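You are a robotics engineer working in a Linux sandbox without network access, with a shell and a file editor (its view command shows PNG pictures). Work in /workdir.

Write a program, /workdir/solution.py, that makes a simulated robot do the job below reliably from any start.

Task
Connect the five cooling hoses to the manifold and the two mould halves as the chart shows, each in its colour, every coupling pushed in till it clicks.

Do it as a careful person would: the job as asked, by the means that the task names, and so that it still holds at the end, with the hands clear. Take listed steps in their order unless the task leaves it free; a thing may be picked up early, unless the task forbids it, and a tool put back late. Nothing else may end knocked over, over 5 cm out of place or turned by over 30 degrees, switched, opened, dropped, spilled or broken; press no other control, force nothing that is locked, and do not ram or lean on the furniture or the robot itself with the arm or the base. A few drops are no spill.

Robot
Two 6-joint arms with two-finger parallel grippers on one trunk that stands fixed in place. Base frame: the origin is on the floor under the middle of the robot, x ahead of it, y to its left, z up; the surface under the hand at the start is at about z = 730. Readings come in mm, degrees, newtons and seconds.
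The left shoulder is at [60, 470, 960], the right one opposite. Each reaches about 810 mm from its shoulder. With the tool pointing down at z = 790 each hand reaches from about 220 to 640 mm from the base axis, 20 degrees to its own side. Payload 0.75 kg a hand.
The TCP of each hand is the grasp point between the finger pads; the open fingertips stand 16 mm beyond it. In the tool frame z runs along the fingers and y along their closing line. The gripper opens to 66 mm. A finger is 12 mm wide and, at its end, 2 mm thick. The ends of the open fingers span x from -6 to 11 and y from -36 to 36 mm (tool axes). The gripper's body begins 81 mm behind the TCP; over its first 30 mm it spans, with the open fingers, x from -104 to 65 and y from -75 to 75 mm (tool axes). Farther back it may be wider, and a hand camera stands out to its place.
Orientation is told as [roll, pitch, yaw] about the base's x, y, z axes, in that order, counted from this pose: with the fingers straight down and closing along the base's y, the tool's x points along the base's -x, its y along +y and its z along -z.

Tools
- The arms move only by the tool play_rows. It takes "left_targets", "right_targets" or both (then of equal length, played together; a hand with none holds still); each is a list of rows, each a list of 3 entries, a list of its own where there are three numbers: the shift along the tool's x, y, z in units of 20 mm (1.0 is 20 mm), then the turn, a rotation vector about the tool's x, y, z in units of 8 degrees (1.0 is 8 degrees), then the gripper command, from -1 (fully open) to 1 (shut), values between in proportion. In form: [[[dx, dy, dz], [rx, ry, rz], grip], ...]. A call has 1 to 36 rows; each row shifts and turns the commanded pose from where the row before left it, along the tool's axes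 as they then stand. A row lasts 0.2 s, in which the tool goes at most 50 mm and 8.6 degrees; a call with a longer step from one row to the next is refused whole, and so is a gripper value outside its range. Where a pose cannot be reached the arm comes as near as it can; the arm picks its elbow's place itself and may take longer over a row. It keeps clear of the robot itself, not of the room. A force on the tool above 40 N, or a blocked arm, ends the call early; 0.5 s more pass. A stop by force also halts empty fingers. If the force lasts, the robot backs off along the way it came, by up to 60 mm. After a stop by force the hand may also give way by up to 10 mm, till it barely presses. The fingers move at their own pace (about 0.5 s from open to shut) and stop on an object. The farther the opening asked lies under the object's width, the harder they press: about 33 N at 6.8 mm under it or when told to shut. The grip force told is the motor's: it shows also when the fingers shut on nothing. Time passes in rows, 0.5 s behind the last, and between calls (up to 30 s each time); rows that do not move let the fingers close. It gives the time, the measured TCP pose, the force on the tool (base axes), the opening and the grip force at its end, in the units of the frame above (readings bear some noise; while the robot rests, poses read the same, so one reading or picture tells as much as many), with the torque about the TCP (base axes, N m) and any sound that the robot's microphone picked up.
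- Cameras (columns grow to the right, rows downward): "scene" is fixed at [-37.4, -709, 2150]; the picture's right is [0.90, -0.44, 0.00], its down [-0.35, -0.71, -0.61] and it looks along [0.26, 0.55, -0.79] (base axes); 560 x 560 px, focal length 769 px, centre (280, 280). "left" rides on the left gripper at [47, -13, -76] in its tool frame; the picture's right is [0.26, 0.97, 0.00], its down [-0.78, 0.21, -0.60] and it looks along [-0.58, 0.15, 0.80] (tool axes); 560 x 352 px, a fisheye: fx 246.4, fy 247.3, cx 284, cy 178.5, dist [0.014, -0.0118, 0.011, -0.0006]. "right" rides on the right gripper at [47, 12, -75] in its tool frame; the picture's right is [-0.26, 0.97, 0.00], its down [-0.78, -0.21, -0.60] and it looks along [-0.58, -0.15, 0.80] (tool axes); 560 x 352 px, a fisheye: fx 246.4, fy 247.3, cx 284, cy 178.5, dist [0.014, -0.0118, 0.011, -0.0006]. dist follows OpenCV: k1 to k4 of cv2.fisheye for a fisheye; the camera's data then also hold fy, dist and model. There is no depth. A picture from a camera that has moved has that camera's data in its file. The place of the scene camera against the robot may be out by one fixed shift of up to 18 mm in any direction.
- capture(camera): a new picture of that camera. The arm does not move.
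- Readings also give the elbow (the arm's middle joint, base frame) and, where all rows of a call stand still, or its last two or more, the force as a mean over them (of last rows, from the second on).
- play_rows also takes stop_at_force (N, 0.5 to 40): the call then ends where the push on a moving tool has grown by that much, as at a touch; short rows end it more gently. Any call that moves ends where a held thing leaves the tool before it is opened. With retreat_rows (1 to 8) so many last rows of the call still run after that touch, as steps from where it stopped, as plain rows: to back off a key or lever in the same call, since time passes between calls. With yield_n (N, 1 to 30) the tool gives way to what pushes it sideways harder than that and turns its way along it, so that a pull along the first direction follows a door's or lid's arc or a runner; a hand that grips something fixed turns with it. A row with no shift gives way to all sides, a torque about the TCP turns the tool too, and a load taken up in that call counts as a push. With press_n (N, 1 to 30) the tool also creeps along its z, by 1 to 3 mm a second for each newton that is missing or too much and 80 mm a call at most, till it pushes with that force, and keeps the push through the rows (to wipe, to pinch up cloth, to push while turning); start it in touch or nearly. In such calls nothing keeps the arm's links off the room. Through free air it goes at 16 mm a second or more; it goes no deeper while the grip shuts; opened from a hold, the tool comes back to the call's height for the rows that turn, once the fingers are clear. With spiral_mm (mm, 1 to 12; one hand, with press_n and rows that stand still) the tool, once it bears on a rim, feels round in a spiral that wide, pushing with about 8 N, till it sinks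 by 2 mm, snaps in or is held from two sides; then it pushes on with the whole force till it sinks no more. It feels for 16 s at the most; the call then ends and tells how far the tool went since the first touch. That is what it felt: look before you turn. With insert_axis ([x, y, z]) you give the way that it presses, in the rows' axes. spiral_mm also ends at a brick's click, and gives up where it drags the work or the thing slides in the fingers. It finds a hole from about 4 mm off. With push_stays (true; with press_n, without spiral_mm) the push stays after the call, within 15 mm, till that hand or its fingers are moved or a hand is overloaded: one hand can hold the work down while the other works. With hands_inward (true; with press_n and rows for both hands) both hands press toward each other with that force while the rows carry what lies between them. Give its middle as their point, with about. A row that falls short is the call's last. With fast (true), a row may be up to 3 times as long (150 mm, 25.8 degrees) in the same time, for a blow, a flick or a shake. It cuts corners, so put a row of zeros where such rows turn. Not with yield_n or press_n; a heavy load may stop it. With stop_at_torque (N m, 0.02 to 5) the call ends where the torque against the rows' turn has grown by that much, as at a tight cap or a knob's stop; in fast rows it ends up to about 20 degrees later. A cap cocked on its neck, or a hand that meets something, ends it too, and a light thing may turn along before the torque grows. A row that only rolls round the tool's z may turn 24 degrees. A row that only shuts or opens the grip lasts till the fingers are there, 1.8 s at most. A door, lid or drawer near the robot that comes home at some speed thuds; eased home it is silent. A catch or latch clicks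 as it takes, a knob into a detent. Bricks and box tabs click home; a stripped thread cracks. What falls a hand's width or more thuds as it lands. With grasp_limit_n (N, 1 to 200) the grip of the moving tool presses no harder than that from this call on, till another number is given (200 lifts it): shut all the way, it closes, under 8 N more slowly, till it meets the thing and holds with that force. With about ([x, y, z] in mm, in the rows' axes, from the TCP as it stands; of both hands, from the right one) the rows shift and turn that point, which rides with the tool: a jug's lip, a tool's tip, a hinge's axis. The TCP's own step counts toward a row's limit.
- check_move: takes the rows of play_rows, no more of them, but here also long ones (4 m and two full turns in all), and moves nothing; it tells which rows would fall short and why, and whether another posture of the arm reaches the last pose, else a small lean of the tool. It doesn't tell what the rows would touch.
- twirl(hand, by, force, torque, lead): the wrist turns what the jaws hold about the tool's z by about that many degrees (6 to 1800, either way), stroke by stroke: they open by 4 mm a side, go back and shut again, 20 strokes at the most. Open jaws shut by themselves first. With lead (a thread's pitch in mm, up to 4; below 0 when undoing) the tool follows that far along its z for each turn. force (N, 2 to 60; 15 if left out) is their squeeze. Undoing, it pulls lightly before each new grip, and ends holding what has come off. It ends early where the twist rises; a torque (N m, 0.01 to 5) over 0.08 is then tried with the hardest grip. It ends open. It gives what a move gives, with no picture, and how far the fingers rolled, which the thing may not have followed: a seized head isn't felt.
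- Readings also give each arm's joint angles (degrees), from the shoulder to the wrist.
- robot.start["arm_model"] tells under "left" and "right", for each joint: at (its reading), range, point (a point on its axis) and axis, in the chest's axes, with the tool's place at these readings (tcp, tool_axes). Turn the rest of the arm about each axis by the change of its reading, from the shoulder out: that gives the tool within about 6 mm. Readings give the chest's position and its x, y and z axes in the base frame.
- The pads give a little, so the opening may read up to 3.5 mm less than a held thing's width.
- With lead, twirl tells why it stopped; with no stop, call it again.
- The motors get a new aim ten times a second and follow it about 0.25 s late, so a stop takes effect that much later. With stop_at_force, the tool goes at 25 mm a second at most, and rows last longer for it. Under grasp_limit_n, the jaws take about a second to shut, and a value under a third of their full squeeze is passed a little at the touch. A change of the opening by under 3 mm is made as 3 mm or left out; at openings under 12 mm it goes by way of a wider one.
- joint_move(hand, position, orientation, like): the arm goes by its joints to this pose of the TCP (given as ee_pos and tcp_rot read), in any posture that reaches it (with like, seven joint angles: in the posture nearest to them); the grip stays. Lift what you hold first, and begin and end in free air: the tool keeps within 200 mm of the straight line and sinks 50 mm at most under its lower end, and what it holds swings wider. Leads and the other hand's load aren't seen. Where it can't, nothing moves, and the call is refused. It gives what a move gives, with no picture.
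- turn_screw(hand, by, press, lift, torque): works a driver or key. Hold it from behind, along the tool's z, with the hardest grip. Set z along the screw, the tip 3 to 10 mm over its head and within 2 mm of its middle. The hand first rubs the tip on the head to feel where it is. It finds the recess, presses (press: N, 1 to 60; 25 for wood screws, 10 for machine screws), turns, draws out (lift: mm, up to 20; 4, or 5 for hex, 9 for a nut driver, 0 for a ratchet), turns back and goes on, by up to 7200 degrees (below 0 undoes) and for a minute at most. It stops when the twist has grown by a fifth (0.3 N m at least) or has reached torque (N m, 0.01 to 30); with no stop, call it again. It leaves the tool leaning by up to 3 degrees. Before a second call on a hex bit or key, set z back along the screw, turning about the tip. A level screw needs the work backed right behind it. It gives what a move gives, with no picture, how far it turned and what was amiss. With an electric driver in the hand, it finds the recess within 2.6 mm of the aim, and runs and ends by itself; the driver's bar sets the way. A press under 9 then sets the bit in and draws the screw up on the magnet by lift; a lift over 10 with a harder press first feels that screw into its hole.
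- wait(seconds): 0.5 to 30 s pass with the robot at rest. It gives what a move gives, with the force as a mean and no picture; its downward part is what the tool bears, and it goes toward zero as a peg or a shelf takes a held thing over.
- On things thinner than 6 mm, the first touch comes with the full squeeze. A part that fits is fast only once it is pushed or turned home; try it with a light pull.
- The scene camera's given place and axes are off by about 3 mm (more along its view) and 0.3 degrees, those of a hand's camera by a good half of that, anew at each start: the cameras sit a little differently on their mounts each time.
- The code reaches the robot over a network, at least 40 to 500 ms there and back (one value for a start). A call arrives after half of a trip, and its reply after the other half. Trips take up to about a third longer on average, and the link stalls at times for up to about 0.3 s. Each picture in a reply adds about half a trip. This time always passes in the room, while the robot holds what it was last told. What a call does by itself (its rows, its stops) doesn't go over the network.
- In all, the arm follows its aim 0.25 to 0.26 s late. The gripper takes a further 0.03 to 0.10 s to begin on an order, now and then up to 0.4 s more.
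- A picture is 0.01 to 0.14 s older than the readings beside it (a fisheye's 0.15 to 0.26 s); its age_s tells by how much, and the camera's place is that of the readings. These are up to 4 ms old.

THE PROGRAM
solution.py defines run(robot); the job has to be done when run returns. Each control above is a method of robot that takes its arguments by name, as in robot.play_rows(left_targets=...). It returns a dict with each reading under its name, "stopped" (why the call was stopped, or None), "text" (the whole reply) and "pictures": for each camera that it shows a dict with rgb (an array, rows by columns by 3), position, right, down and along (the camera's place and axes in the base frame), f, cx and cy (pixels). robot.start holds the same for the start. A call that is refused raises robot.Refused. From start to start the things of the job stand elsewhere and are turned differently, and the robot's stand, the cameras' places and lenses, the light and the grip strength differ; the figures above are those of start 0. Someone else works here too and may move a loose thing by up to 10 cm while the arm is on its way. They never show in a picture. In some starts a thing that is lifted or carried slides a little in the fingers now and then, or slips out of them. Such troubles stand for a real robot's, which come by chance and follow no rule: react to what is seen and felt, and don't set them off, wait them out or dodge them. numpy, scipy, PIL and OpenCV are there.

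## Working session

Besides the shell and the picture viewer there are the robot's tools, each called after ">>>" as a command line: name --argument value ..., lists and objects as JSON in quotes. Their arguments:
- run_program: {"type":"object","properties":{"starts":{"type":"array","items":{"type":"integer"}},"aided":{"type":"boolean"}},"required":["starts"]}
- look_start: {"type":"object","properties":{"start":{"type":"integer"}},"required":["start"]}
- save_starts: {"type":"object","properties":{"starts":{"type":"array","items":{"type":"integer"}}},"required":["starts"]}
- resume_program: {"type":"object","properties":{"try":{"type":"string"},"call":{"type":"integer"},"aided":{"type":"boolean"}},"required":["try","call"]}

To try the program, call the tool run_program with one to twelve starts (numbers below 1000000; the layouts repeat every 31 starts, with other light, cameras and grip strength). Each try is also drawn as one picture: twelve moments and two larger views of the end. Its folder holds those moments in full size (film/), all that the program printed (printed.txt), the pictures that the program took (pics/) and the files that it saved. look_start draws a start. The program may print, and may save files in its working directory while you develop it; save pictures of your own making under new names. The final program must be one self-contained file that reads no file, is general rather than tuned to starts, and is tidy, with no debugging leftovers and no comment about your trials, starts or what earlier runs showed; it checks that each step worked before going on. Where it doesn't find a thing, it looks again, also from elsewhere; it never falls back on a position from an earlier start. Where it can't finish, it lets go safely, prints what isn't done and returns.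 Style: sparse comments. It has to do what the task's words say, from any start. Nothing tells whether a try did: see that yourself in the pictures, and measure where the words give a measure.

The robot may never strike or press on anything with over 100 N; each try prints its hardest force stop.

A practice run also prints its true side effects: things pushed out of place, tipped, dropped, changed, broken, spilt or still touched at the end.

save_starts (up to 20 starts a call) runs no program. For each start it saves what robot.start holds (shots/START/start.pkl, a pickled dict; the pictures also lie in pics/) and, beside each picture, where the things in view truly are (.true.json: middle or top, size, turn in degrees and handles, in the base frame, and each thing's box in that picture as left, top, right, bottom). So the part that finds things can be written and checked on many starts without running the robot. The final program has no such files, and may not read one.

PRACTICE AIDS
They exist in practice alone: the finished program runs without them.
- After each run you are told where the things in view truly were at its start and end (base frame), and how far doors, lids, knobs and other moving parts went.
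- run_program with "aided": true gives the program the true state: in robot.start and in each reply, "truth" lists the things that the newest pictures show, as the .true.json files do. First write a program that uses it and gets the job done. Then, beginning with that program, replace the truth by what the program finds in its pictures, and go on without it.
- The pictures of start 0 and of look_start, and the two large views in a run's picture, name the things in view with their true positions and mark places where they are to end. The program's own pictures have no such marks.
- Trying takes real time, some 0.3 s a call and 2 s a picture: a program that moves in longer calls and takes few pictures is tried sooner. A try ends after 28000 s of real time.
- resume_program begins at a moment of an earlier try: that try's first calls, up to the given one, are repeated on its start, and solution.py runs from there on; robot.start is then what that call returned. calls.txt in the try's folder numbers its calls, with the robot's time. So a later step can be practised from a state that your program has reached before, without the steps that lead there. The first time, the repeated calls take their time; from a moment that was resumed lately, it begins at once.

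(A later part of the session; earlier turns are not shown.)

```bash
cd /workdir && cat src/a_geo.py src/b_view.py
```

```text
"""Connects the five cooling hoses of the cup mould as its chart shows.

Lengths are in mm. Unless told otherwise, places are in the mould's frame: the origin is on the
table under socket A, x runs into the sockets, y to the left along their row and z up.
"""
from contextlib import suppress
from dataclasses import dataclass, replace
from itertools import combinations, islice, product

import cv2
import numpy as np
from scipy import ndimage as ndi
from scipy.spatial import cKDTree
from scipy.spatial.transform import Rotation

SIDES = ('left', 'right')
AHEAD, LEFT, UP = np.eye(3)
TOOL_DOWN = np.diag([-1., 1., -1.])
JOINTS = [0, 1, 3, 4, 5, 6]
TABLE_HEIGHT = 730.

CHART = (('blue', 'A', '1'), ('red', 'B', '3'), ('blue', '2', 'C'), ('red', '4', 'F'), ('yellow', 'D', 'E'))
COLOUR_AT = {socket: colour for colour, *sockets in CHART for socket in sockets}
COLOURS = ('red', 'blue', 'yellow')
BRASS = COLOURS.index('yellow')
HOSE_LENGTH = {'red': 420., 'blue': 420., 'yellow': 250.}
HOSE_RADIUS = 4.
SLEEVE_RADIUS = 8.
HALF_COUPLING = 24.
SEATED = 12.
LATCH_DEPTH = 14.

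SOCKET_HEIGHT = 46.
RING_RADIUS = 10.
MOUTH = np.array([-1., 0., -1.1])
SOCKETS = {name: np.array([0., -along, SOCKET_HEIGHT])
           for name, along in zip('AB1234CDEF', (0, 44, 146, 190, 234, 278, 368, 412, 456, 500))}
SOCKET_PAINT = ['grey'] * 2 + ['blue'] * 2 + ['red'] * 2 + ['grey'] * 4
BLOCKS = (('grey', (1, -87, 0), (106, 43, 86)), ('blue', (1, -212, 0), (60, -113, 86)),
          ('red', (1, -311, 0), (60, -212, 86)), ('grey', (1, -530, 0), (106, -338, 86)),
          ('grey', (35, -500, 86), (100, -368, 122)))
KEEP_OUT = (((-300, -1000, 0), (300, -685, 55)), ((135, -700, 0), (300, 100, 400)))
ROBOT_STAND = (-500, -1000, 0), (175, 1000, 838)
TABLE_EDGE = -263.
TABLE_TOP = (-255, -660), (0, 165)
LAY_DOWN = (-225, -600), (-60, 110)
TRAVEL_HEIGHT = 175.
CARRY_HEIGHT = 85.

# Poses of the left and the right hand: x, y, z, yaw, pitch, roll.
PARKED = {'left': np.array([-220, 110, 215, 0, 0, 0.]), 'right': np.array([-220, -800, 215, 0, 0, 0.])}
SURVEY_STOPS = np.array([[(-237, -125, 185, -20, 10, 10), (-238, -470, 185, 32, 27, 0)],
                         [(-96, -20, 185, -5, -25, -15), (-236, -378, 185, 0, 27, 5)],
                         [(-60, -105, 185, -10, 0, -18), (-95, -475, 185, -5, -25, 20)],
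                         [(-238, -190, 185, -20, 20, 0), (-104, -570, 185, 20, -26, 0)]], float)
CHECK_STOPS = [(side, sockets, np.array([-5, y, 135, 0, 0, 0.]))
               for side, sockets, y in (('left', 'AB1', -60), ('left', '1234', -200), ('right', 'CDEF', -445))]

# Sections of a finger: tool z, half width along x, inner and outer face beyond the half opening.
FINGER = np.array([(20, 6, 0, 2), (0, 13, 1, 7), (-20, 19, 2, 15), (-35, 24, 3, 21),
                   (-50, 27, 4, 24), (-62, 22, 4, 24), (-77, 21, 4, 24)], float)
FINGER_TIP = FINGER[0, 0]
HELD_POINT = np.array([0., 0., 14.])


# ---------------------------------------------------------------- geometry

def norm(v):
    return np.linalg.norm(v, axis=-1)


def unit(v):
    return v / (norm(v)[..., None] + 1e-12)


def cross(a, b):
    return np.stack([a[..., 1] * b[..., 2] - a[..., 2] * b[..., 1],
                     a[..., 2] * b[..., 0] - a[..., 0] * b[..., 2],
                     a[..., 0] * b[..., 1] - a[..., 1] * b[..., 0]], -1)


def rot(w):
    return cv2.Rodrigues(np.asarray(w, float))[0]


def rotvec(R):
    return Rotation.from_matrix(R).as_rotvec()


def heading(yaw, rise=0.):
    yaw, rise = np.broadcast_arrays(np.radians(yaw), np.radians(rise))
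    return np.stack([np.cos(yaw) * np.cos(rise), np.sin(yaw) * np.cos(rise), np.sin(rise)], -1)


def yaw_of(v):
    return np.degrees(np.arctan2(v[..., 1], v[..., 0]))


def rise_of(v):
    return np.degrees(np.arcsin(np.clip(unit(v)[..., 2], -1, 1)))


def wrap(degrees):
    return (degrees + 180) % 360 - 180


def ramp(v, low, high):
    return np.clip((v - low) / (high - low), 0, 1)


def box_distance(points, low, high):
    outside = np.maximum(np.subtract(low, points), points - np.asarray(high))
    return norm(np.maximum(outside, 0)) + np.minimum(outside.max(-1), 0)


def block_distance(points):
    return np.min([box_distance(points, low, high) for _, low, high in BLOCKS], 0)


def finger_points(opening, sections=FINGER):
    """Outline points in the tool frame, by finger and section."""
    return np.array([[[(x, side * (opening / 2 + y), z) for x in np.linspace(-half, half, 5) for y in (inner, outer)]
                      for z, half, inner, outer in sections] for side in (-1, 1)])


def tool_frame(pose):
    """The TCP's place and axes for a pose: x, y, z of the held point, then yaw, pitch and roll."""
    yaw, pitch, roll = np.radians(pose[3:])
    R = rot(UP * yaw) @ rot(AHEAD * roll) @ rot(-LEFT * pitch) @ TOOL_DOWN
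    return pose[:3] - R @ HELD_POINT, R


def pose_of(p, R):
    yaw, roll, nod = Rotation.from_matrix(R @ TOOL_DOWN).as_euler('ZXY', degrees=True)
    return np.r_[p + R @ HELD_POINT, yaw, -nod, roll]


def moved(pose, shift):
    return pose + np.r_[shift, 0, 0, 0]


class Chain:
    """Kinematics of one arm in the base frame, from the robot's own description."""

    def __init__(self, model, chest):
        self.at = np.radians(np.array(model['at'])[JOINTS])
        self.limits = np.radians(np.array(model['range'])[JOINTS].T + [[4], [-4]])
        self.points = np.array(model['point'])[JOINTS] + chest
        self.axes = unit(np.array(model['axis'])[JOINTS])
        self.p = np.array(model['tcp']) + chest
        self.R = Rotation.from_matrix(np.array(model['tool_axes']).T).as_matrix()
        self.shoulder, elbow, wrist = self.points[[1, 2, 4]]
        self.links = norm(elbow - self.shoulder), norm(wrist - elbow)
        self.wrist = (wrist - self.p) @ self.R
        self.arm_at = self._arm_angles(wrist - self.shoulder)
        basis = np.array([self.axes[3], self.axes[4], cross(self.axes[3], self.axes[4])]).T
        self.basis = Rotation.from_matrix(basis).as_matrix()
        self.wrist_at = np.arctan2(-self.axes[5] @ self.basis[:, 2], self.axes[5] @ self.basis[:, 0])

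    def frames(self, q):
        R, t, axes, points = np.eye(3), np.zeros(3), [], []
        for a, c, turn in zip(self.axes, self.points, q - self.at):
            axes.append(R @ a)
            points.append(R @ c + t)
            Ri = rot(a * turn)
            t = t + R @ (c - Ri @ c)
            R = R @ Ri
        return R @ self.p + t, R @ self.R, np.array(axes), np.array(points)

    def fk(self, q):
        return self.frames(q)[:2]

    def _arm_angles(self, d):
        upper, fore = self.links
        reach = np.clip(norm(d), 100, upper + fore - 3)
        lift = np.arctan2(d[2], np.hypot(*d[:2])) + np.arccos((upper ** 2 + reach ** 2 - fore ** 2) / (2 * upper * reach))
        bend = np.arccos((reach ** 2 - upper ** 2 - fore ** 2) / (2 * upper * fore))
        return np.array([np.arctan2(d[1], d[0]) * self.axes[0, 2], -lift, bend])

    def spare_reach(self, p, R):
        return sum(self.links) - norm(p + R @ self.wrist - self.shoulder)

    def ik(self, p, R, like=None):
        """Joints for a pose, or as near as the arm reaches, with the wrist nearest to like."""
        turns = self._arm_angles(p + R @ self.wrist - self.shoulder) - self.arm_at
        upper = rot(self.axes[0] * turns[0]) @ rot(self.axes[1] * (turns[1] + turns[2]))
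        M = self.basis.T @ upper.T @ R @ self.R.T @ self.basis @ rot(LEFT * self.wrist_at)
        wrist = np.array([np.arctan2(M[1, 0], -M[2, 0]), np.arccos(np.clip(M[0, 0], -1, 1)), np.arctan2(M[0, 1], M[0, 2])])
        both = self.at[3:] + [wrist, wrist * [1, -1, 1] + [np.pi, 0, np.pi]] - LEFT * self.wrist_at
        near = np.zeros(3) if like is None else like[3:]
        both = near + (both - near + np.pi) % (2 * np.pi) - np.pi
        return np.r_[self.at[:3] + turns, both[np.abs(both - near)[:, 0].argmin()]]

    def within_limits(self, q):
        return bool(np.all((self.limits[0] <= q) & (q <= self.limits[1])))


# ---------------------------------------------------------------- pictures

class View:
    """A hand camera's picture, its colour maps and where it was taken."""

    def __init__(self, data, tool, opening):
        self.f = np.array([data['f'], data.get('fy', data['f'])], float)
        self.c = np.array([data['cx'], data['cy']], float)
        self.k = data['dist']
        axes = Rotation.from_matrix(np.array([data['right'], data['down'], data['along']]).T).as_matrix()
        self.mount = (data['position'] - tool[0]) @ tool[1], tool[1].T @ axes
        self.p, self.R = self.mount
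        height, width = data['rgb'].shape[:2]
        self.grid = np.dstack(np.meshgrid(np.arange(width), np.arange(height)))
        self.free = self._free_of_fingers(opening)
        self._colour_maps(data['rgb'])

    def _bend(self, t):
        t2, k = t * t, self.k
        return 1 + t2 * (k[0] + t2 * (k[1] + t2 * (k[2] + t2 * k[3])))

    def pixels(self, Q):
        r = np.hypot(Q[..., 0], Q[..., 1]) + 1e-9
        t = np.minimum(np.arctan2(r, Q[..., 2]), 1.6)
        return Q[..., :2] * (t * self._bend(t) / r)[..., None] * self.f + self.c

    def project(self, points):
        return self.pixels((points - self.p) @ self.R)

    def rays(self, uv):
        x = (uv - self.c) / self.f
        t = r = norm(x) + 1e-9
        for _ in range(3):
            t = r / self._bend(t)
        return np.concatenate([x * (np.sin(t) / r)[..., None], np.cos(t)[..., None]], -1) @ self.R.T

    def on_level(self, uv, height):
        d = self.rays(uv)
        return self.p + d * ((height - self.p[2]) / np.minimum(d[..., 2:], -1e-3))

    def _free_of_fingers(self, opening):
        hidden = (norm((self.grid - self.c) / self.f) > 1.09).astype(np.uint8)
        for finger in np.round(self.project(finger_points(opening))).astype(np.int32):
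            for a, b in zip(finger, finger[1:]):
                cv2.fillConvexPoly(hidden, cv2.convexHull(np.vstack([a, b])), 1)
        return cv2.dilate(hidden, cv2.getStructuringElement(cv2.MORPH_ELLIPSE, (11, 11))) == 0

    def _colour_maps(self, rgb):
        """How red, blue and yellow each pixel is, with the greys balanced. Brass counts as yellow."""
        image = cv2.GaussianBlur(rgb.astype(np.float32), (0, 0), .6)
        some = image[::3, ::3][self.free[::3, ::3]]
        grey = some[(some.max(1) < 245) & (some.min(1) > 50) & (some.min(1) > .72 * some.max(1))]
        if len(grey) > 200:
            image *= 1 / np.median(grey / grey.mean(1, keepdims=True), 0)
        r, g, b = cv2.split(image)
        self.light = np.maximum(np.maximum(r, g), b)
        scale = self.light + 25
        hue = (g - b) / np.maximum(r - b, 8)
        warm = ramp((r - b) / scale, .1, .42) * ramp(hue, 1.7, 1.3)
        golden = ramp(hue, .25, .5)
        blue = ramp((b - r) / scale, .12, .42) * ramp((b - g) / scale, 0, .1)
        maps = np.dstack([warm * (1 - golden), blue, warm * golden])
        filled = cv2.morphologyEx(maps, cv2.MORPH_CLOSE, cv2.getStructuringElement(cv2.MORPH_ELLIPSE, (9, 9)))
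        self.maps = np.where(rgb.max(2, keepdims=True) > 245, filled, maps)
        self.gold = (np.minimum(r, g) - b) / scale

    def mind_blocks(self):
        """Notes how far off the blocks are at each pixel, and how well each colour can be told there."""
        steps = 1 / (self.rays(self.grid[::2, ::2]) + 1e-9)
        depth, painted = np.full(steps.shape[:2], 2000.), np.zeros(steps.shape)
        for paint, low, high in BLOCKS:
            a, b = (low - self.p) * steps, (high - self.p) * steps
            near, far = np.minimum(a, b).max(-1), np.maximum(a, b).min(-1)
            hit = (0 < near) & (near < np.minimum(far, depth))
            depth[hit], painted[hit] = near[hit], [paint == colour for colour in COLOURS]
        size = self.light.shape[::-1]
        self.depth = cv2.resize(cv2.erode(depth, np.ones((3, 3))).astype(np.float32), size)
        painted = cv2.resize(cv2.dilate(painted, np.ones((7, 7))).astype(np.float32), size)
        self.plain = 1 - painted
        return self

    def rings(self):
        """Brass rings in the picture: middle, long diameter and the paint around them."""
        contours, tree = cv2.findContours((self.gold > .2).astype(np.uint8), cv2.RETR_CCOMP, cv2.CHAIN_APPROX_NONE)
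        ellipses = [fitted_ellipse(c) for c in contours]
        found = []
        for ellipse, (_, _, _, parent) in zip(ellipses, tree[0] if contours else ()):
            if ellipse is None or (parent >= 0 and ellipses[parent] is not None):
                continue
            middle, axes = ellipse
            if parent >= 0:
                axes = axes * 1.9
            turns = heading(np.arange(0, 360, 30))[:, :2] @ axes
            inside, rim = sample(self.light, middle[None])[0], sample(self.light, middle + .75 * turns)
            if inside > .75 * np.percentile(rim, 70) or np.mean(sample(self.gold, middle + .75 * turns) > .12) < .7:
                continue
            red, blue = np.mean(sample(self.maps, middle + 1.45 * turns) > .5, 0)[:2]
            paint = 'grey' if max(red, blue) < .4 else 'red' if red > blue else 'blue'
            found.append((middle, 2 * norm(axes).max(), paint))
        return found


def fitted_ellipse(contour):
    if len(contour) < 20:
        return None
    middle, (short, long), turn = cv2.fitEllipse(contour)
    if short < 3 or short < .35 * long or abs(cv2.contourArea(contour) / (np.pi * short * long / 4) - 1) > .06:
        return None
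    return np.array(middle), heading([turn, turn + 90])[:, :2] * [[short / 2 + .4], [long / 2 + .4]]


def sample(image, uv):
    """Bilinear values of an image at pixels; zero outside it."""
    flat = uv.reshape(-1, 2).astype(np.float32)
    padded = np.pad(flat, ((0, -len(flat) % 256), (0, 0))).reshape(-1, 256, 2)
    values = cv2.remap(image, padded, None, cv2.INTER_LINEAR)
    return values.reshape(-1, *image.shape[2:])[:len(flat)].reshape(uv.shape[:-1] + image.shape[2:])
```

```bash
cd /workdir && cat src/c_cal.py src/d_arm.py
```

```text
# ---------------------------------------------------------------- where the arms truly are

class Calibration:
    """Kalman filter on the socket rings for the mould's place and each arm's errors.

    An arm has lasting joint offsets, offsets that fade as its posture changes, and a camera mount.
    """
    LASTING = np.radians([1, 1, 1, 2.5, 2.5, 4])
    FADING = np.radians([.2, .3, .3, .4, .4, .5])
    MOUNT = np.r_[np.radians([.15] * 3), [1.2] * 3]
    RINGS = np.array(list(SOCKETS.values()))

    def __init__(self, chains):
        self.chains = chains
        self.x = np.zeros(40)
        self.x[2] = TABLE_HEIGHT
        self.P = np.diag(np.r_[60, 60, 4, np.radians(4), np.tile(np.r_[self.LASTING, self.FADING, self.MOUNT], 2)] ** 2)
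        self.found = False
        self.seen_at = {side: chains[side].at for side in SIDES}
        self.sightings = dict.fromkeys(SIDES, 0)

    @staticmethod
    def part(side, which):
        first = 4 + 18 * SIDES.index(side) + 6 * which
        return np.arange(first, first + 6)

    def kept(self, side, q):
        return np.exp(-np.abs(q - self.seen_at[side]).max() / np.radians(20))

    def offsets(self, side, q, x=None):
        x = self.x if x is None else x
        return x[self.part(side, 0)] + x[self.part(side, 1)] * self.kept(side, q)

    def to_base(self, p, R):
        turn = rot(UP * self.x[3])
        return p @ turn.T + self.x[:3], turn @ R

    def tool(self, side, q, x=None):
        x = self.x if x is None else x
        p, R = self.chains[side].fk(q + self.offsets(side, q, x))
        turn = rot(UP * x[3])
        return (p - x[:3]) @ turn, turn.T @ R

    def place(self, view, side, q, x=None):
        x = self.x if x is None else x
        p, R = view.tool = self.tool(side, q, x)
        mount = x[self.part(side, 2)]
        view.p, view.R = p + R @ (view.mount[0] + mount[3:]), R @ rot(mount[:3]) @ view.mount[1]
        return view

    def observe(self, view, side, q, taken):
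        """Learns from the rings of the empty sockets in a picture and places it. Gives the sockets seen."""
        fading, keep = self.part(side, 1), .9 * self.kept(side, q)
        self.x[fading] *= keep
        self.P[fading] *= keep
        self.P[:, fading] *= keep
        self.P[fading, fading] += (1 - keep ** 2) * self.FADING ** 2
        self.seen_at[side] = q
        rings, pairs = view.rings(), {}
        if self.found or self._first_guess(self.place(view, side, q), rings):
            x = self.x
            for _ in range(4):
                pixels, H = self._linearise(view, side, q, x)
                pixels = pixels + H @ (self.x - x)
                pairs = self._match(view, rings, pixels, H, taken)
                if not pairs:
                    break
                H = H[list(pairs)].reshape(-1, len(x))
                gain = self.P @ H.T @ np.linalg.inv(H @ self.P @ H.T + np.eye(len(H)) * .7 ** 2)
                x = self.x + gain @ np.ravel([rings[i][0] - pixels[j] for j, i in pairs.items()])
            if pairs:
                self.x, self.P = x, self.P - gain @ H @ self.P
                self.P = (self.P + self.P.T) / 2
                self.found = True
                self.sightings[side] += len(pairs) > 1
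        self.place(view, side, q)
        return [list(SOCKETS)[j] for j in pairs]

    def _first_guess(self, view, rings):
        """Places the mould roughly by two rings on the same half of the manifold."""
        for a, b in combinations(rings, 2):
            if a[2] == b[2] != 'grey':
                p, q = view.on_level(np.array([a[0], b[0]]), SOCKET_HEIGHT)
                if abs(abs(p[1] - q[1]) - 44) < 14 and abs(p[0] - q[0]) < 20:
                    self.x[:2] += ((p + q) / 2 - self.RINGS[SOCKET_PAINT.index(a[2])] + 22 * LEFT)[:2]
                    return True
        return False

    def _linearise(self, view, side, q, x):
        H = np.zeros((len(self.RINGS), 2, len(x)))
        pixels = self.place(view, side, q, x).project(self.RINGS)
        for i in np.r_[0:4, self.part(side, 0), self.part(side, 2)]:
            H[..., i] = (self.place(view, side, q, x + 1e-4 * np.eye(len(x))[i]).project(self.RINGS) - pixels) / 1e-4
        H[..., self.part(side, 1)] = H[..., self.part(side, 0)]
        self.place(view, side, q, x)
        return pixels, H

    def _match(self, view, rings, pixels, H, taken):
        """The jointly most likely pairing of sockets with rings, if it is clearly the best."""
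        size = 2 * RING_RADIUS * view.f[0] / norm(self.RINGS - view.p)
        allowed = [(j, i) for j, socket in enumerate(SOCKETS) for i, ring in enumerate(rings)
                   if socket not in taken and ring[2] == SOCKET_PAINT[j] and .75 < ring[1] / size[j] < 1.45]
        H = H.reshape(-1, len(self.x))
        options = {}
        for seed in allowed:
            mean, cov = pixels.ravel().copy(), H @ self.P @ H.T + np.eye(len(H)) * .8 ** 2
            pairs, gain, left = {}, 0., [seed]
            while left:
                misses = [rings[i][0] - mean[2 * j:2 * j + 2] for j, i in left]
                spreads = [cov[2 * j:2 * j + 2, 2 * j:2 * j + 2] for j, _ in left]
                costs = [miss @ np.linalg.solve(S, miss) for miss, S in zip(misses, spreads)]
                n = int(np.argmin(costs))
                if costs[n] > 20:
                    break
                j, pairs[left[n][0]] = left[n]
                gain += 11 - costs[n] / 2 - np.log(np.linalg.det(spreads[n])) / 2
                K = cov[:, 2 * j:2 * j + 2] @ np.linalg.inv(spreads[n])
                mean, cov = mean + K @ misses[n], cov - K @ cov[2 * j:2 * j + 2]
                left = [(j, i) for j, i in allowed if j not in pairs and i not in pairs.values()]
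            options[frozenset(pairs.items())] = gain
        ranked = sorted(options, key=options.get, reverse=True)
        if not ranked or options[ranked[0]] < 5:
            return {}
        rivals = [options[other] for other in ranked[1:] if not other & ranked[0]]
        return {} if rivals and rivals[0] > options[ranked[0]] - 4 else dict(ranked[0])


# ---------------------------------------------------------------- moving the arms

class Setback(Exception):
    """A step did not work and has to be planned anew."""


class Arm:
    """One arm. Its aim leads the joints by their friction, their sag and any wanted push."""
    FRICTION = np.radians([.22, .52, .28, .06, .04, .08])
    STIFFNESS = np.array([100, 250, 230, 40, 130, 35.])
    MOST_LEAD = np.radians(6.6)

    def __init__(self, side, calibration, reply):
        self.side, self.calibration, self.chain = side, calibration, calibration.chains[side]
        self.grip, self.laden = -1., False
        self.camera, self.farther = None, 0.
        self.read(reply)
        self.aim, self.sag, self.lean = self.q, np.zeros(6), np.zeros(6)

    def read(self, reply):
        axes = Rotation.from_euler('xyz', reply[self.side + '_tcp_rot'], degrees=True).as_matrix() @ TOOL_DOWN
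        self.told = np.array(reply[self.side + '_ee_pos'], float), axes
        coarse = np.radians(np.array(reply[self.side + '_joint angles'])[JOINTS])
        fine = self.chain.ik(*self.told, coarse)
        self.q = fine if np.abs(fine - coarse).max() < .005 else coarse
        self.opening = reply[self.side + '_gripper_width']
        self.force = np.array(reply[self.side + '_contact_force'])

    def pose(self):
        return pose_of(*self.calibration.tool(self.side, self.q))

    def joints(self, pose, like=None):
        """The joint readings at which the tool truly has this pose."""
        p, R = self.calibration.to_base(*tool_frame(pose))
        q = self.chain.ik(p, R, like)
        return q - self.calibration.offsets(self.side, q)

    def spare_reach(self, pose):
        return self.chain.spare_reach(*self.calibration.to_base(*tool_frame(pose)))

    def path(self, poses, start=None, q=None, pace=18):
        """Joints along straight lines through the poses."""
        q = self.q if q is None else q
        if start is None:
            start = self.pose()
            start[3] = poses[0][3] + wrap(start[3] - poses[0][3])
        path = []
        for a, b in zip([start, *poses], poses):
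            for t in np.linspace(0, 1, int(max(norm(b[:3] - a[:3]) / pace, np.abs(b - a)[3:].max() / 5)) + 2)[1:]:
                q = self.joints(a + t * (b - a), q)
                path.append(q)
        return path

    def give(self, force, q):
        """How far the joints yield to a force with which the held point pushes."""
        p, R, axes, points = self.chain.frames(q)
        return cross(axes, p + R @ HELD_POINT - points) @ force / 1000 / self.STIFFNESS

    def hardest_push(self, q):
        """The push toward the sockets beyond which the arm would count as blocked."""
        return self.MOST_LEAD / np.abs(self.give(AHEAD, q)).max()

    def rows(self, path, force):
        rows, last, give = [], self.q, self.give(force, self.q)
        for q in path:
            goal = np.clip(q, *self.chain.limits)
            going = np.abs(goal - last) > np.radians(.04)
            self.lean = np.where(going, np.sign(goal - last), self.lean)
            last = np.where(going, goal, last)
            rows += self._rows_to(goal + self.sag + self.lean * self.FRICTION + give)
        return rows

    def _rows_to(self, aim):
        (a, A), (b, B) = self.chain.fk(self.aim), self.chain.fk(aim)
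        turn = np.degrees(rotvec(A.T @ B))
        if norm(b - a) > 42 or norm(turn) > 8 or np.abs(aim - self.aim).max() > np.radians(12):
            return self._rows_to((self.aim + aim) / 2) + self._rows_to(aim)
        self.aim = aim
        return [[((b - a) @ A / 20).tolist(), (turn / 8).tolist(), self.grip]]

    def still(self, count):
        return [[[0, 0, 0], [0, 0, 0], self.grip]] * count

    def learn_sag(self):
        self.sag = np.clip(self.aim - self.q - self.lean * self.FRICTION, -.15, .15)


class Rig:
    """The robot with both arms and their cameras."""

    def __init__(self, robot):
        self.robot = robot
        chest = np.array(robot.start['chest position'])
        self.calibration = Calibration({side: Chain(robot.start['arm_model'][side], chest) for side in SIDES})
        self.arms = [Arm(side, self.calibration, robot.start) for side in SIDES]
        self.clicked = False
        self.plugged = set()

    def other(self, arm):
        return self.arms[arm is self.arms[0]]

    def _listen(self, reply):
        self.clicked |= any(sound in str(reply.get('heard')) for sound in ('snap', 'click'))

    def _send(self, rows):
        length = max(map(len, rows.values()))
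        rows = {arm.side + '_targets': own + arm.still(length - len(own)) for arm, own in rows.items()}
        for first in range(0, length, 36):
            try:
                reply = self.robot.play_rows(**{name: own[first:first + 36] for name, own in rows.items()})
                stopped = reply['stopped']
            except self.robot.Refused as refusal:
                reply, stopped = self.robot.wait(seconds=.5), str(refusal)
            self._listen(reply)
            for arm in self.arms:
                arm.read(reply)
                if stopped and arm.side + '_targets' in rows:
                    arm.aim = arm.q
            if stopped:
                raise Setback(stopped)

    def play(self, paths, force=np.zeros(3), free=True, rest=1):
        """Plays paths of joints for one arm or both; free says that nothing is being touched."""
        self._send({arm: arm.rows(path, force) + arm.still(rest) for arm, path in paths.items()})
        for arm in paths if free else ():
            arm.learn_sag()

    def move(self, arm, *poses, pace=18, **how):
        self.play({arm: arm.path(poses, pace=pace)}, **how)

    def swing(self, poses):
        """Takes hands to poses by the joints' shortest way, high over the table."""
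        self.play({arm: list(np.linspace(arm.q, arm.joints(pose), 3)[1:]) for arm, pose in poses.items()}, rest=2)

    def settle(self, arm, pose, within=1., tries=3):
        for _ in range(tries):
            if norm(arm.pose()[:3] - pose[:3]) < within:
                return
            self.move(arm, pose)

    def jaws(self, arm, opening):
        arm.grip = float(np.clip(1 - opening / 33, -1, 1))
        self._send({arm: arm.still(1)})

    def look(self, arm, *taken):
        reply = self.robot.capture(camera=arm.side)
        self._listen(reply)
        view = View(reply['pictures'][arm.side], arm.told, arm.opening)
        arm.camera = view.mount[0]
        view.sockets = self.calibration.observe(view, arm.side, arm.q, self.plugged | set(taken))
        return view.mind_blocks()
```

```bash
cd /workdir && cat src/e_see.py
```

```text
# ---------------------------------------------------------------- couplings

@dataclass(eq=False)
class Coupling:
    colour: str
    centre: np.ndarray
    axis: np.ndarray
    match: float = 1.
    socket: str = None

    def at(self, along):
        return self.centre + np.multiply.outer(along, self.axis)

    def echoes(self, other):
        """Whether this is only another coupling, taken to be at a wrong depth."""
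        gap = self.centre - other.centre
        return norm(gap) < 13 or norm(gap) < 32 and gap[2] > 7

    def is_near(self, other, distance, degrees):
        return norm(self.centre - other.centre) < distance and self.axis @ other.axis > np.cos(np.radians(degrees))


def seated_in(socket):
    return Coupling(COLOUR_AT[socket], SOCKETS[socket] - SEATED * AHEAD, AHEAD, socket=socket)


class CouplingFit:
    """Fits the outline of a coupling to the pixels around a guess, in one picture or several."""
    # Tip, sleeve, collar, ferrule and hose: their ends along the axis, their radius and whether they are brass.
    PARTS = ((12, 24, 4.1, 1), (-12, 12, 7.8, 0), (-16, -12, 6.4, 1), (-24, -16, 5, 1), (-60, -24, 4, 0))
    POWERS = (1, 2, 1, 1, 1)

    def __init__(self, views, guess, margin=10., blur=1., between_fingers=False):
        self.guess = guess
        own = COLOURS.index(guess.colour)
        rows = [np.zeros((0, 10))]
        for view in views:
            distance = norm(guess.centre - view.p)
            pixel = distance / view.f[0]
            stride = max(1, int(blur / pixel))
            ends = view.project(guess.at([-32 - margin, 26 + margin]))
            low = np.maximum(ends.min(0) - (9 + margin) / pixel, 0).astype(int)
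            high = np.maximum(ends.max(0) + (9 + margin) / pixel, 0).astype(int)
            window = np.s_[low[1]:high[1]:stride, low[0]:high[0]:stride]
            rays, maps = view.rays(view.grid[window].reshape(-1, 2)), view.maps[window].reshape(-1, 3)
            seen, plain, free = maps[:, [own, BRASS]], view.plain[window].reshape(-1, 3), view.free[window].ravel()
            if between_fingers:
                free = np.maximum(free, ramp(seen.max(1), .7, 1))
            covered = np.delete(maps * plain, [own, BRASS], 1).max(1)
            weight = free * np.maximum(plain[:, own], seen[:, 1]) * (1 - .9 * covered)
            weight = weight * (view.depth[window].ravel() > distance - 12) * (stride * pixel) ** 2 * min(1, 260 / distance) ** 2
            s, t, _ = self._polar(view.p, rays, guess.centre, guess.axis)
            keep = (weight > 0) & (t < 9 + margin) & (s > -32 - margin) & (s < 30 + margin)
            rows.append(np.c_[np.tile(view.p, (len(rays), 1)), rays, seen, weight, np.full(len(rays), pixel)][keep])
        rows = np.vstack(rows)
        self.origins, self.rays, self.seen = rows[:, :3], rows[:, 3:6], rows[:, 6:8]
        self.weight, self.blur = rows[:, 8], np.hypot(rows[:, 9], blur)
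        self.mix = np.ones((2, 2)) if own == BRASS else np.eye(2)

    @staticmethod
    def _polar(origins, rays, centre, axis):
        """Where rays pass an axis: how far along it, how far off it, and the cosine between them."""
        offset, cosine = origins - centre, rays @ axis
        sine2 = np.maximum(1 - cosine ** 2, .02)
        along = (offset @ axis - cosine * (offset * rays).sum(-1)) / sine2
        return along, np.abs((offset * cross(rays, axis)).sum(-1)) / np.sqrt(sine2), cosine

    def _draw(self, centre, axis, blur):
        s, t, cosine = self._polar(self.origins, self.rays, centre, axis)
        sine = np.sqrt(np.maximum(1 - cosine ** 2, .02))
        covers = []
        for back, front, radius, _ in self.PARTS:
            inside = np.minimum(s - back, front - s) * sine + np.sqrt(np.maximum(radius ** 2 - t ** 2, 0)) * np.abs(cosine)
            covers.append(ramp(radius - t, -blur, blur) * ramp(inside, -blur, blur))
        covers = np.array(covers)
        clear = 1 - covers + 1e-6
        before = np.where(cosine < 0, np.cumprod(clear, 0), np.cumprod(clear[::-1], 0)[::-1]) / clear
        return covers * before, s, t

    def _misses(self, centre, axis, blur):
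        drawn = self._draw(centre, axis, blur)[0].T @ self.mix[[part[3] for part in self.PARTS]]
        return ((drawn - self.seen) * np.sqrt(self.weight)[:, None]).ravel()

    def solve(self, spread, turn_spread, axes=np.eye(3)):
        """The best fit, held to the guess by spreads along the given axes and in yaw and rise."""
        guess = self.guess
        side = unit(cross(axes[:, 2], guess.axis))
        turns = np.radians([side, cross(guess.axis, side)])
        prior, steps = np.diag(2 / np.r_[spread, turn_spread] ** 2), np.array([.3, .3, .3, 1, 1])

        def placed(x):
            return guess.centre + axes @ x[:3], unit(guess.axis + x[3:] @ turns)

        x = np.zeros(5)
        for widen in (3, 1.2, 0):
            for _ in range(8):
                misses = self._misses(*placed(x), self.blur + widen)
                J = np.array([self._misses(*placed(x + step), self.blur + widen) - misses for step in np.diag(steps)]).T / steps
                change = np.linalg.solve(J.T @ J + prior, J.T @ misses + prior @ x)
                x = x - np.clip(change, -15 * steps, 15 * steps)
                if np.abs(change / steps).max() < .4 + widen / 2:
                    break
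        centre, axis = placed(x)
        return replace(guess, centre=centre, axis=axis, match=self.match(centre, axis))

    def match(self, centre, axis):
        """From 0 to 1: how well the tip, the wide sleeve, the ferrule and the hose are all there."""
        (tip, sleeve, collar, ferrule, hose), s, t = self._draw(centre, axis, self.blur)
        own, brass = self.seen.T
        beyond = (1 - tip - sleeve) * ramp(s, 25, 28) * ramp(t, 5, 3)

        def share(part, there, prior):
            part = part ** 2 * self.weight
            return (part @ there + 6 * prior) / (part.sum() + 6)

        self.shares = [share(tip, brass, .5) / .65, share(sleeve * (t > 4.5), own, .4) / .75, share(collar + ferrule, brass, .4) / .55,
                       share(hose * (s > -36), own, .6) / .75, share(beyond, 1 - .7 * own, .8) / .95]
        return float(np.prod(np.minimum(self.shares, 1) ** self.POWERS) + .01 * np.sum(self.shares))


class SeatedFit(CouplingFit):
    """The same for a coupling in a socket, leaving out the pixels of the socket's ring."""
    POWERS = (0, 1, 1, 1, 0)

    def __init__(self, views, guess):
        super().__init__(views, guess, blur=.6)
        on_face = self.origins - self.rays * self.origins[:, :1] / self.rays[:, :1]
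        self.weight = self.weight * (norm(on_face - SOCKETS[guess.socket]) > RING_RADIUS + 3)


# ---------------------------------------------------------------- the hoses on the table

@dataclass(eq=False)
class Hose:
    """A hose's line runs from its first end to its second, which is missing where it is not seen."""
    ends: list
    line: np.ndarray
    sure: bool = True

    @property
    def colour(self):
        return self.ends[0].colour

    def loose_ends(self):
        return [end for end in self.ends if not end.socket]

    def sockets(self):
        return [end.socket for end in self.ends if end.socket]

    def surplus(self, which, socket):
        """How much too near the other end lies to a socket, along their row, for the hose to be pulled there and not pushed."""
        near, far = self.line[[-1, 0] if which else [0, -1], 1]
        return .72 * HOSE_LENGTH[self.colour] - (far - SOCKETS[socket][1]) * np.sign(far - near)

    def may_fall(self):
        return not self.sockets() and self.line[:, 0].min() < TABLE_EDGE + 120


class Survey:
    """Several pictures fused into a grid that tells how likely each colour is at each place."""
    LOW, STEP, SHAPE = np.array([-312, -730, 4]), np.array([3, 3, 4]), (130, 315, 27)
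    STRIDE = 10.

    def __init__(self, views):
        self.views = views
        self.margins = {}
        points = (np.indices(self.SHAPE).reshape(3, -1).T * self.STEP + self.LOW).astype(np.float32)
        total, weight = np.zeros((2, len(points), 3), np.float32)
        for view in views:
            local = (points - view.p.astype(np.float32)) @ view.R.astype(np.float32)
            pixels, distance = view.pixels(local), norm(local)
            sight = (sample(view.depth, pixels) > distance - 4) * np.minimum(1, 260 / distance) ** 2
            loose = view.maps * view.plain
            known = view.free[..., None] * view.plain * (1 - .8 * np.minimum(loose.sum(2, keepdims=True) - loose, 1))
            total += sample(view.maps * known, pixels) * sight[:, None]
            weight += sample(known, pixels) * sight[:, None]
        self.grid = ((total + .08 * .3) / (weight + .08)).T.reshape(3, *self.SHAPE)
        self.grid[:, block_distance(points).reshape(self.SHAPE) < 0] = 0

    def at(self, channel, points):
        index = (points - self.LOW) / self.STEP
        index[..., 2] = index[..., 2].clip(0, self.SHAPE[2] - 1)
        return ndi.map_coordinates(self.grid[channel], np.moveaxis(index, -1, 0), order=1, cval=.3)

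    def couplings(self, colour):
        """Loose couplings of a colour, the best match first."""
        own = COLOURS.index(colour)
        places = np.argwhere(self.grid[own, :, :, 1:7] > .55) * self.STEP + self.LOW + 4 * UP
        places = places[box_distance(places, *KEEP_OUT[0]) > 0]
        axes = heading(np.arange(0, 180, 15))
        sides = cross(UP, axes)

        def there(channel, s, t):
            return self.at(channel, places[:, None] + s * axes + t * sides)

        wide = np.minimum(there(own, 6, 6) + there(own, -6, 6), there(own, 6, -6) + there(own, -6, -6)) / 2
        ending = 1 - .7 * np.minimum(there(own, 32, 0), there(own, -32, 0))
        scores = wide * ending * np.sqrt((there(BRASS, 17, 0) + .05) * (there(BRASS, -17, 0) + .05))
        best, axes = scores.max(1) * (1 - places[:, 2] / 150), axes[scores.argmax(1)]
        found = []
        self.tried = []
        for _ in range(10 if len(places) else 0):
            n = best.argmax()
            if best[n] < .12:
                break
            fits = [CouplingFit(self.views, Coupling(colour, places[n], way * axes[n]), blur=1.5).solve([8, 8, 8], [20, 12])
                    for way in (1, -1)]
            fit = max(fits, key=lambda fit: fit.match)
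            self.tried.append((best[n], places[n], fit, min(f.match for f in fits)))
            best[(norm(places[:, :2] - places[n, :2]) < 12) | (fit.match > .7) & (norm(places[:, :2] - fit.centre[:2]) < 14)] = 0
            found.append(fit)
        found.sort(key=lambda fit: -fit.match)
        return [fit for n, fit in enumerate(found)
                if fit.match > .25 and fit.centre[2] < 34 and not any(fit.echoes(better) for better in found[:n])]

    def trace(self, start, others, claimed=None):
        """Follows a hose for its length from a coupling. Gives cost and line to each other coupling, and to None."""
        own, count = COLOURS.index(start.colour), round(HOSE_LENGTH[start.colour] / self.STRIDE)
        turns = np.array(list(product((0, -5, 5, -12, 12, -23, 23), (0, -8, 8, -20, 20))), float)
        bending = (turns ** 2).sum(1) / 350
        places = start.at(-HALF_COUPLING)[None]
        angles, costs = np.array([[yaw_of(-start.axis), rise_of(-start.axis)]]), np.zeros(1)
        lines = places[:, None]
        best = {}
        for step in range(1, count + 3):
            parent = np.repeat(np.arange(len(places)), len(turns))
            angles = (angles[:, None] + turns).reshape(-1, 2)
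            ahead = places[parent] + self.STRIDE * heading(*angles.T)
            ahead[:, 2] = np.maximum(ahead[:, 2], HOSE_RADIUS)
            moves = ahead - places[parent]
            angles[:, 1] = rise_of(moves)
            there = (self.at(own, ahead) + self.at(own, ahead - moves / 2)) / 2
            if claimed:
                there = np.minimum(there, .15 + ramp(claimed.query(ahead, distance_upper_bound=10)[0], 5, 10))
            costs = (costs[:, None] + bending).ravel() - 1.5 * np.log(.03 + .97 * there) + np.minimum(ahead[:, 2], 40) / 300
            order = np.argsort(costs)[:6000]
            cells = np.round(np.c_[ahead[order] / [2.5, 2.5, 4], angles[order] / [10, 16]]).astype(np.int64)
            keep = order[np.sort(np.unique(cells @ (1000 ** np.arange(5)), return_index=True)[1])[:500]]
            places, angles, costs = ahead[keep], angles[keep], costs[keep]
            lines = np.concatenate([lines[parent[keep]], places[:, None]], 1)
            if step == count:
                best[None] = costs[0], lines[0]
            for other in others if step >= count - 2 else ():
                gap = other.at(-HALF_COUPLING) - places
                along = gap @ other.axis
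                astray = norm(gap - along[:, None] * other.axis)
                excess = (step - count) * self.STRIDE + along
                total = (costs * count / step + (astray / 3) ** 2 + (along / 8) ** 2 + (excess / 7) ** 2
                         + 15 * (1 - heading(*angles.T) @ other.axis))
                if total.min() < best.get(other, [np.inf])[0]:
                    best[other] = total.min(), lines[total.argmin()]
        return best

    def hoses(self, colour, plugged, earlier):
        """The hoses of a colour: the pairing of couplings that their lines and the earlier hoses bear out best."""
        hoses, ends, count = [], [], 0
        for _, *sockets in (link for link in CHART if link[0] == colour):
            seated = [seated_in(socket) for socket in sockets if socket in plugged]
            if len(seated) == 2:
                hoses.append(Hose(seated, self.trace(seated[0], seated[1:])[seated[1]][1]))
            else:
                ends, count = ends + seated, count + 1
        if not count:
            return hoses
        ends += self.couplings(colour)[:2 * count + 1 - len(ends)]
        traces = {end: self.trace(end, [other for other in ends if other is not end]) for end in ends}
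        before = [end for hose in earlier for end in hose.loose_ends() if end.colour == colour]
        unmoved = {end for end in ends if any(end.is_near(old, 10, 20) for old in before)}
        costs = {Hose([end], traces[end][None][1]): traces[end][None][0] + 8 for end in ends}
        for a, b in combinations(ends, 2):
            if not b.socket:
                there, back = traces[a][b], traces[b][a]
                hose = Hose([a, b], there[1] if there[0] < back[0] else back[1][::-1])
                costs[hose] = min(there[0], back[0]) - 6 * ({a, b} <= unmoved)
        options = []
        for choice in (choice for n in range(count + 1) for choice in combinations(costs, n)):
            used = [end for hose in choice for end in hose.ends]
            if len(set(used)) == len(used):
                unused = sum(500 if end.socket else 30 * end.match for end in ends if end not in used)
                options.append((sum(map(costs.get, choice)) + unused + 16 * (count - len(choice)), choice))
        options.sort(key=lambda option: option[0])
        self.margins[colour] = [round(o[0]) for o in options[:3]]
        hoses += options[0][1]
        for hose in options[0][1]:
            hose.sure = all(hose in choice for cost, choice in options if cost < options[0][0] + 5)
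            twins = [ndi.zoom(other.line, (3, 1), order=1) for other in hoses if other is not hose and len(other.ends) > 1]
            if len(hose.ends) < 2 and twins:
                hose.line = self.trace(hose.ends[0], [], cKDTree(twins[0]))[None][1]
        return hoses
```

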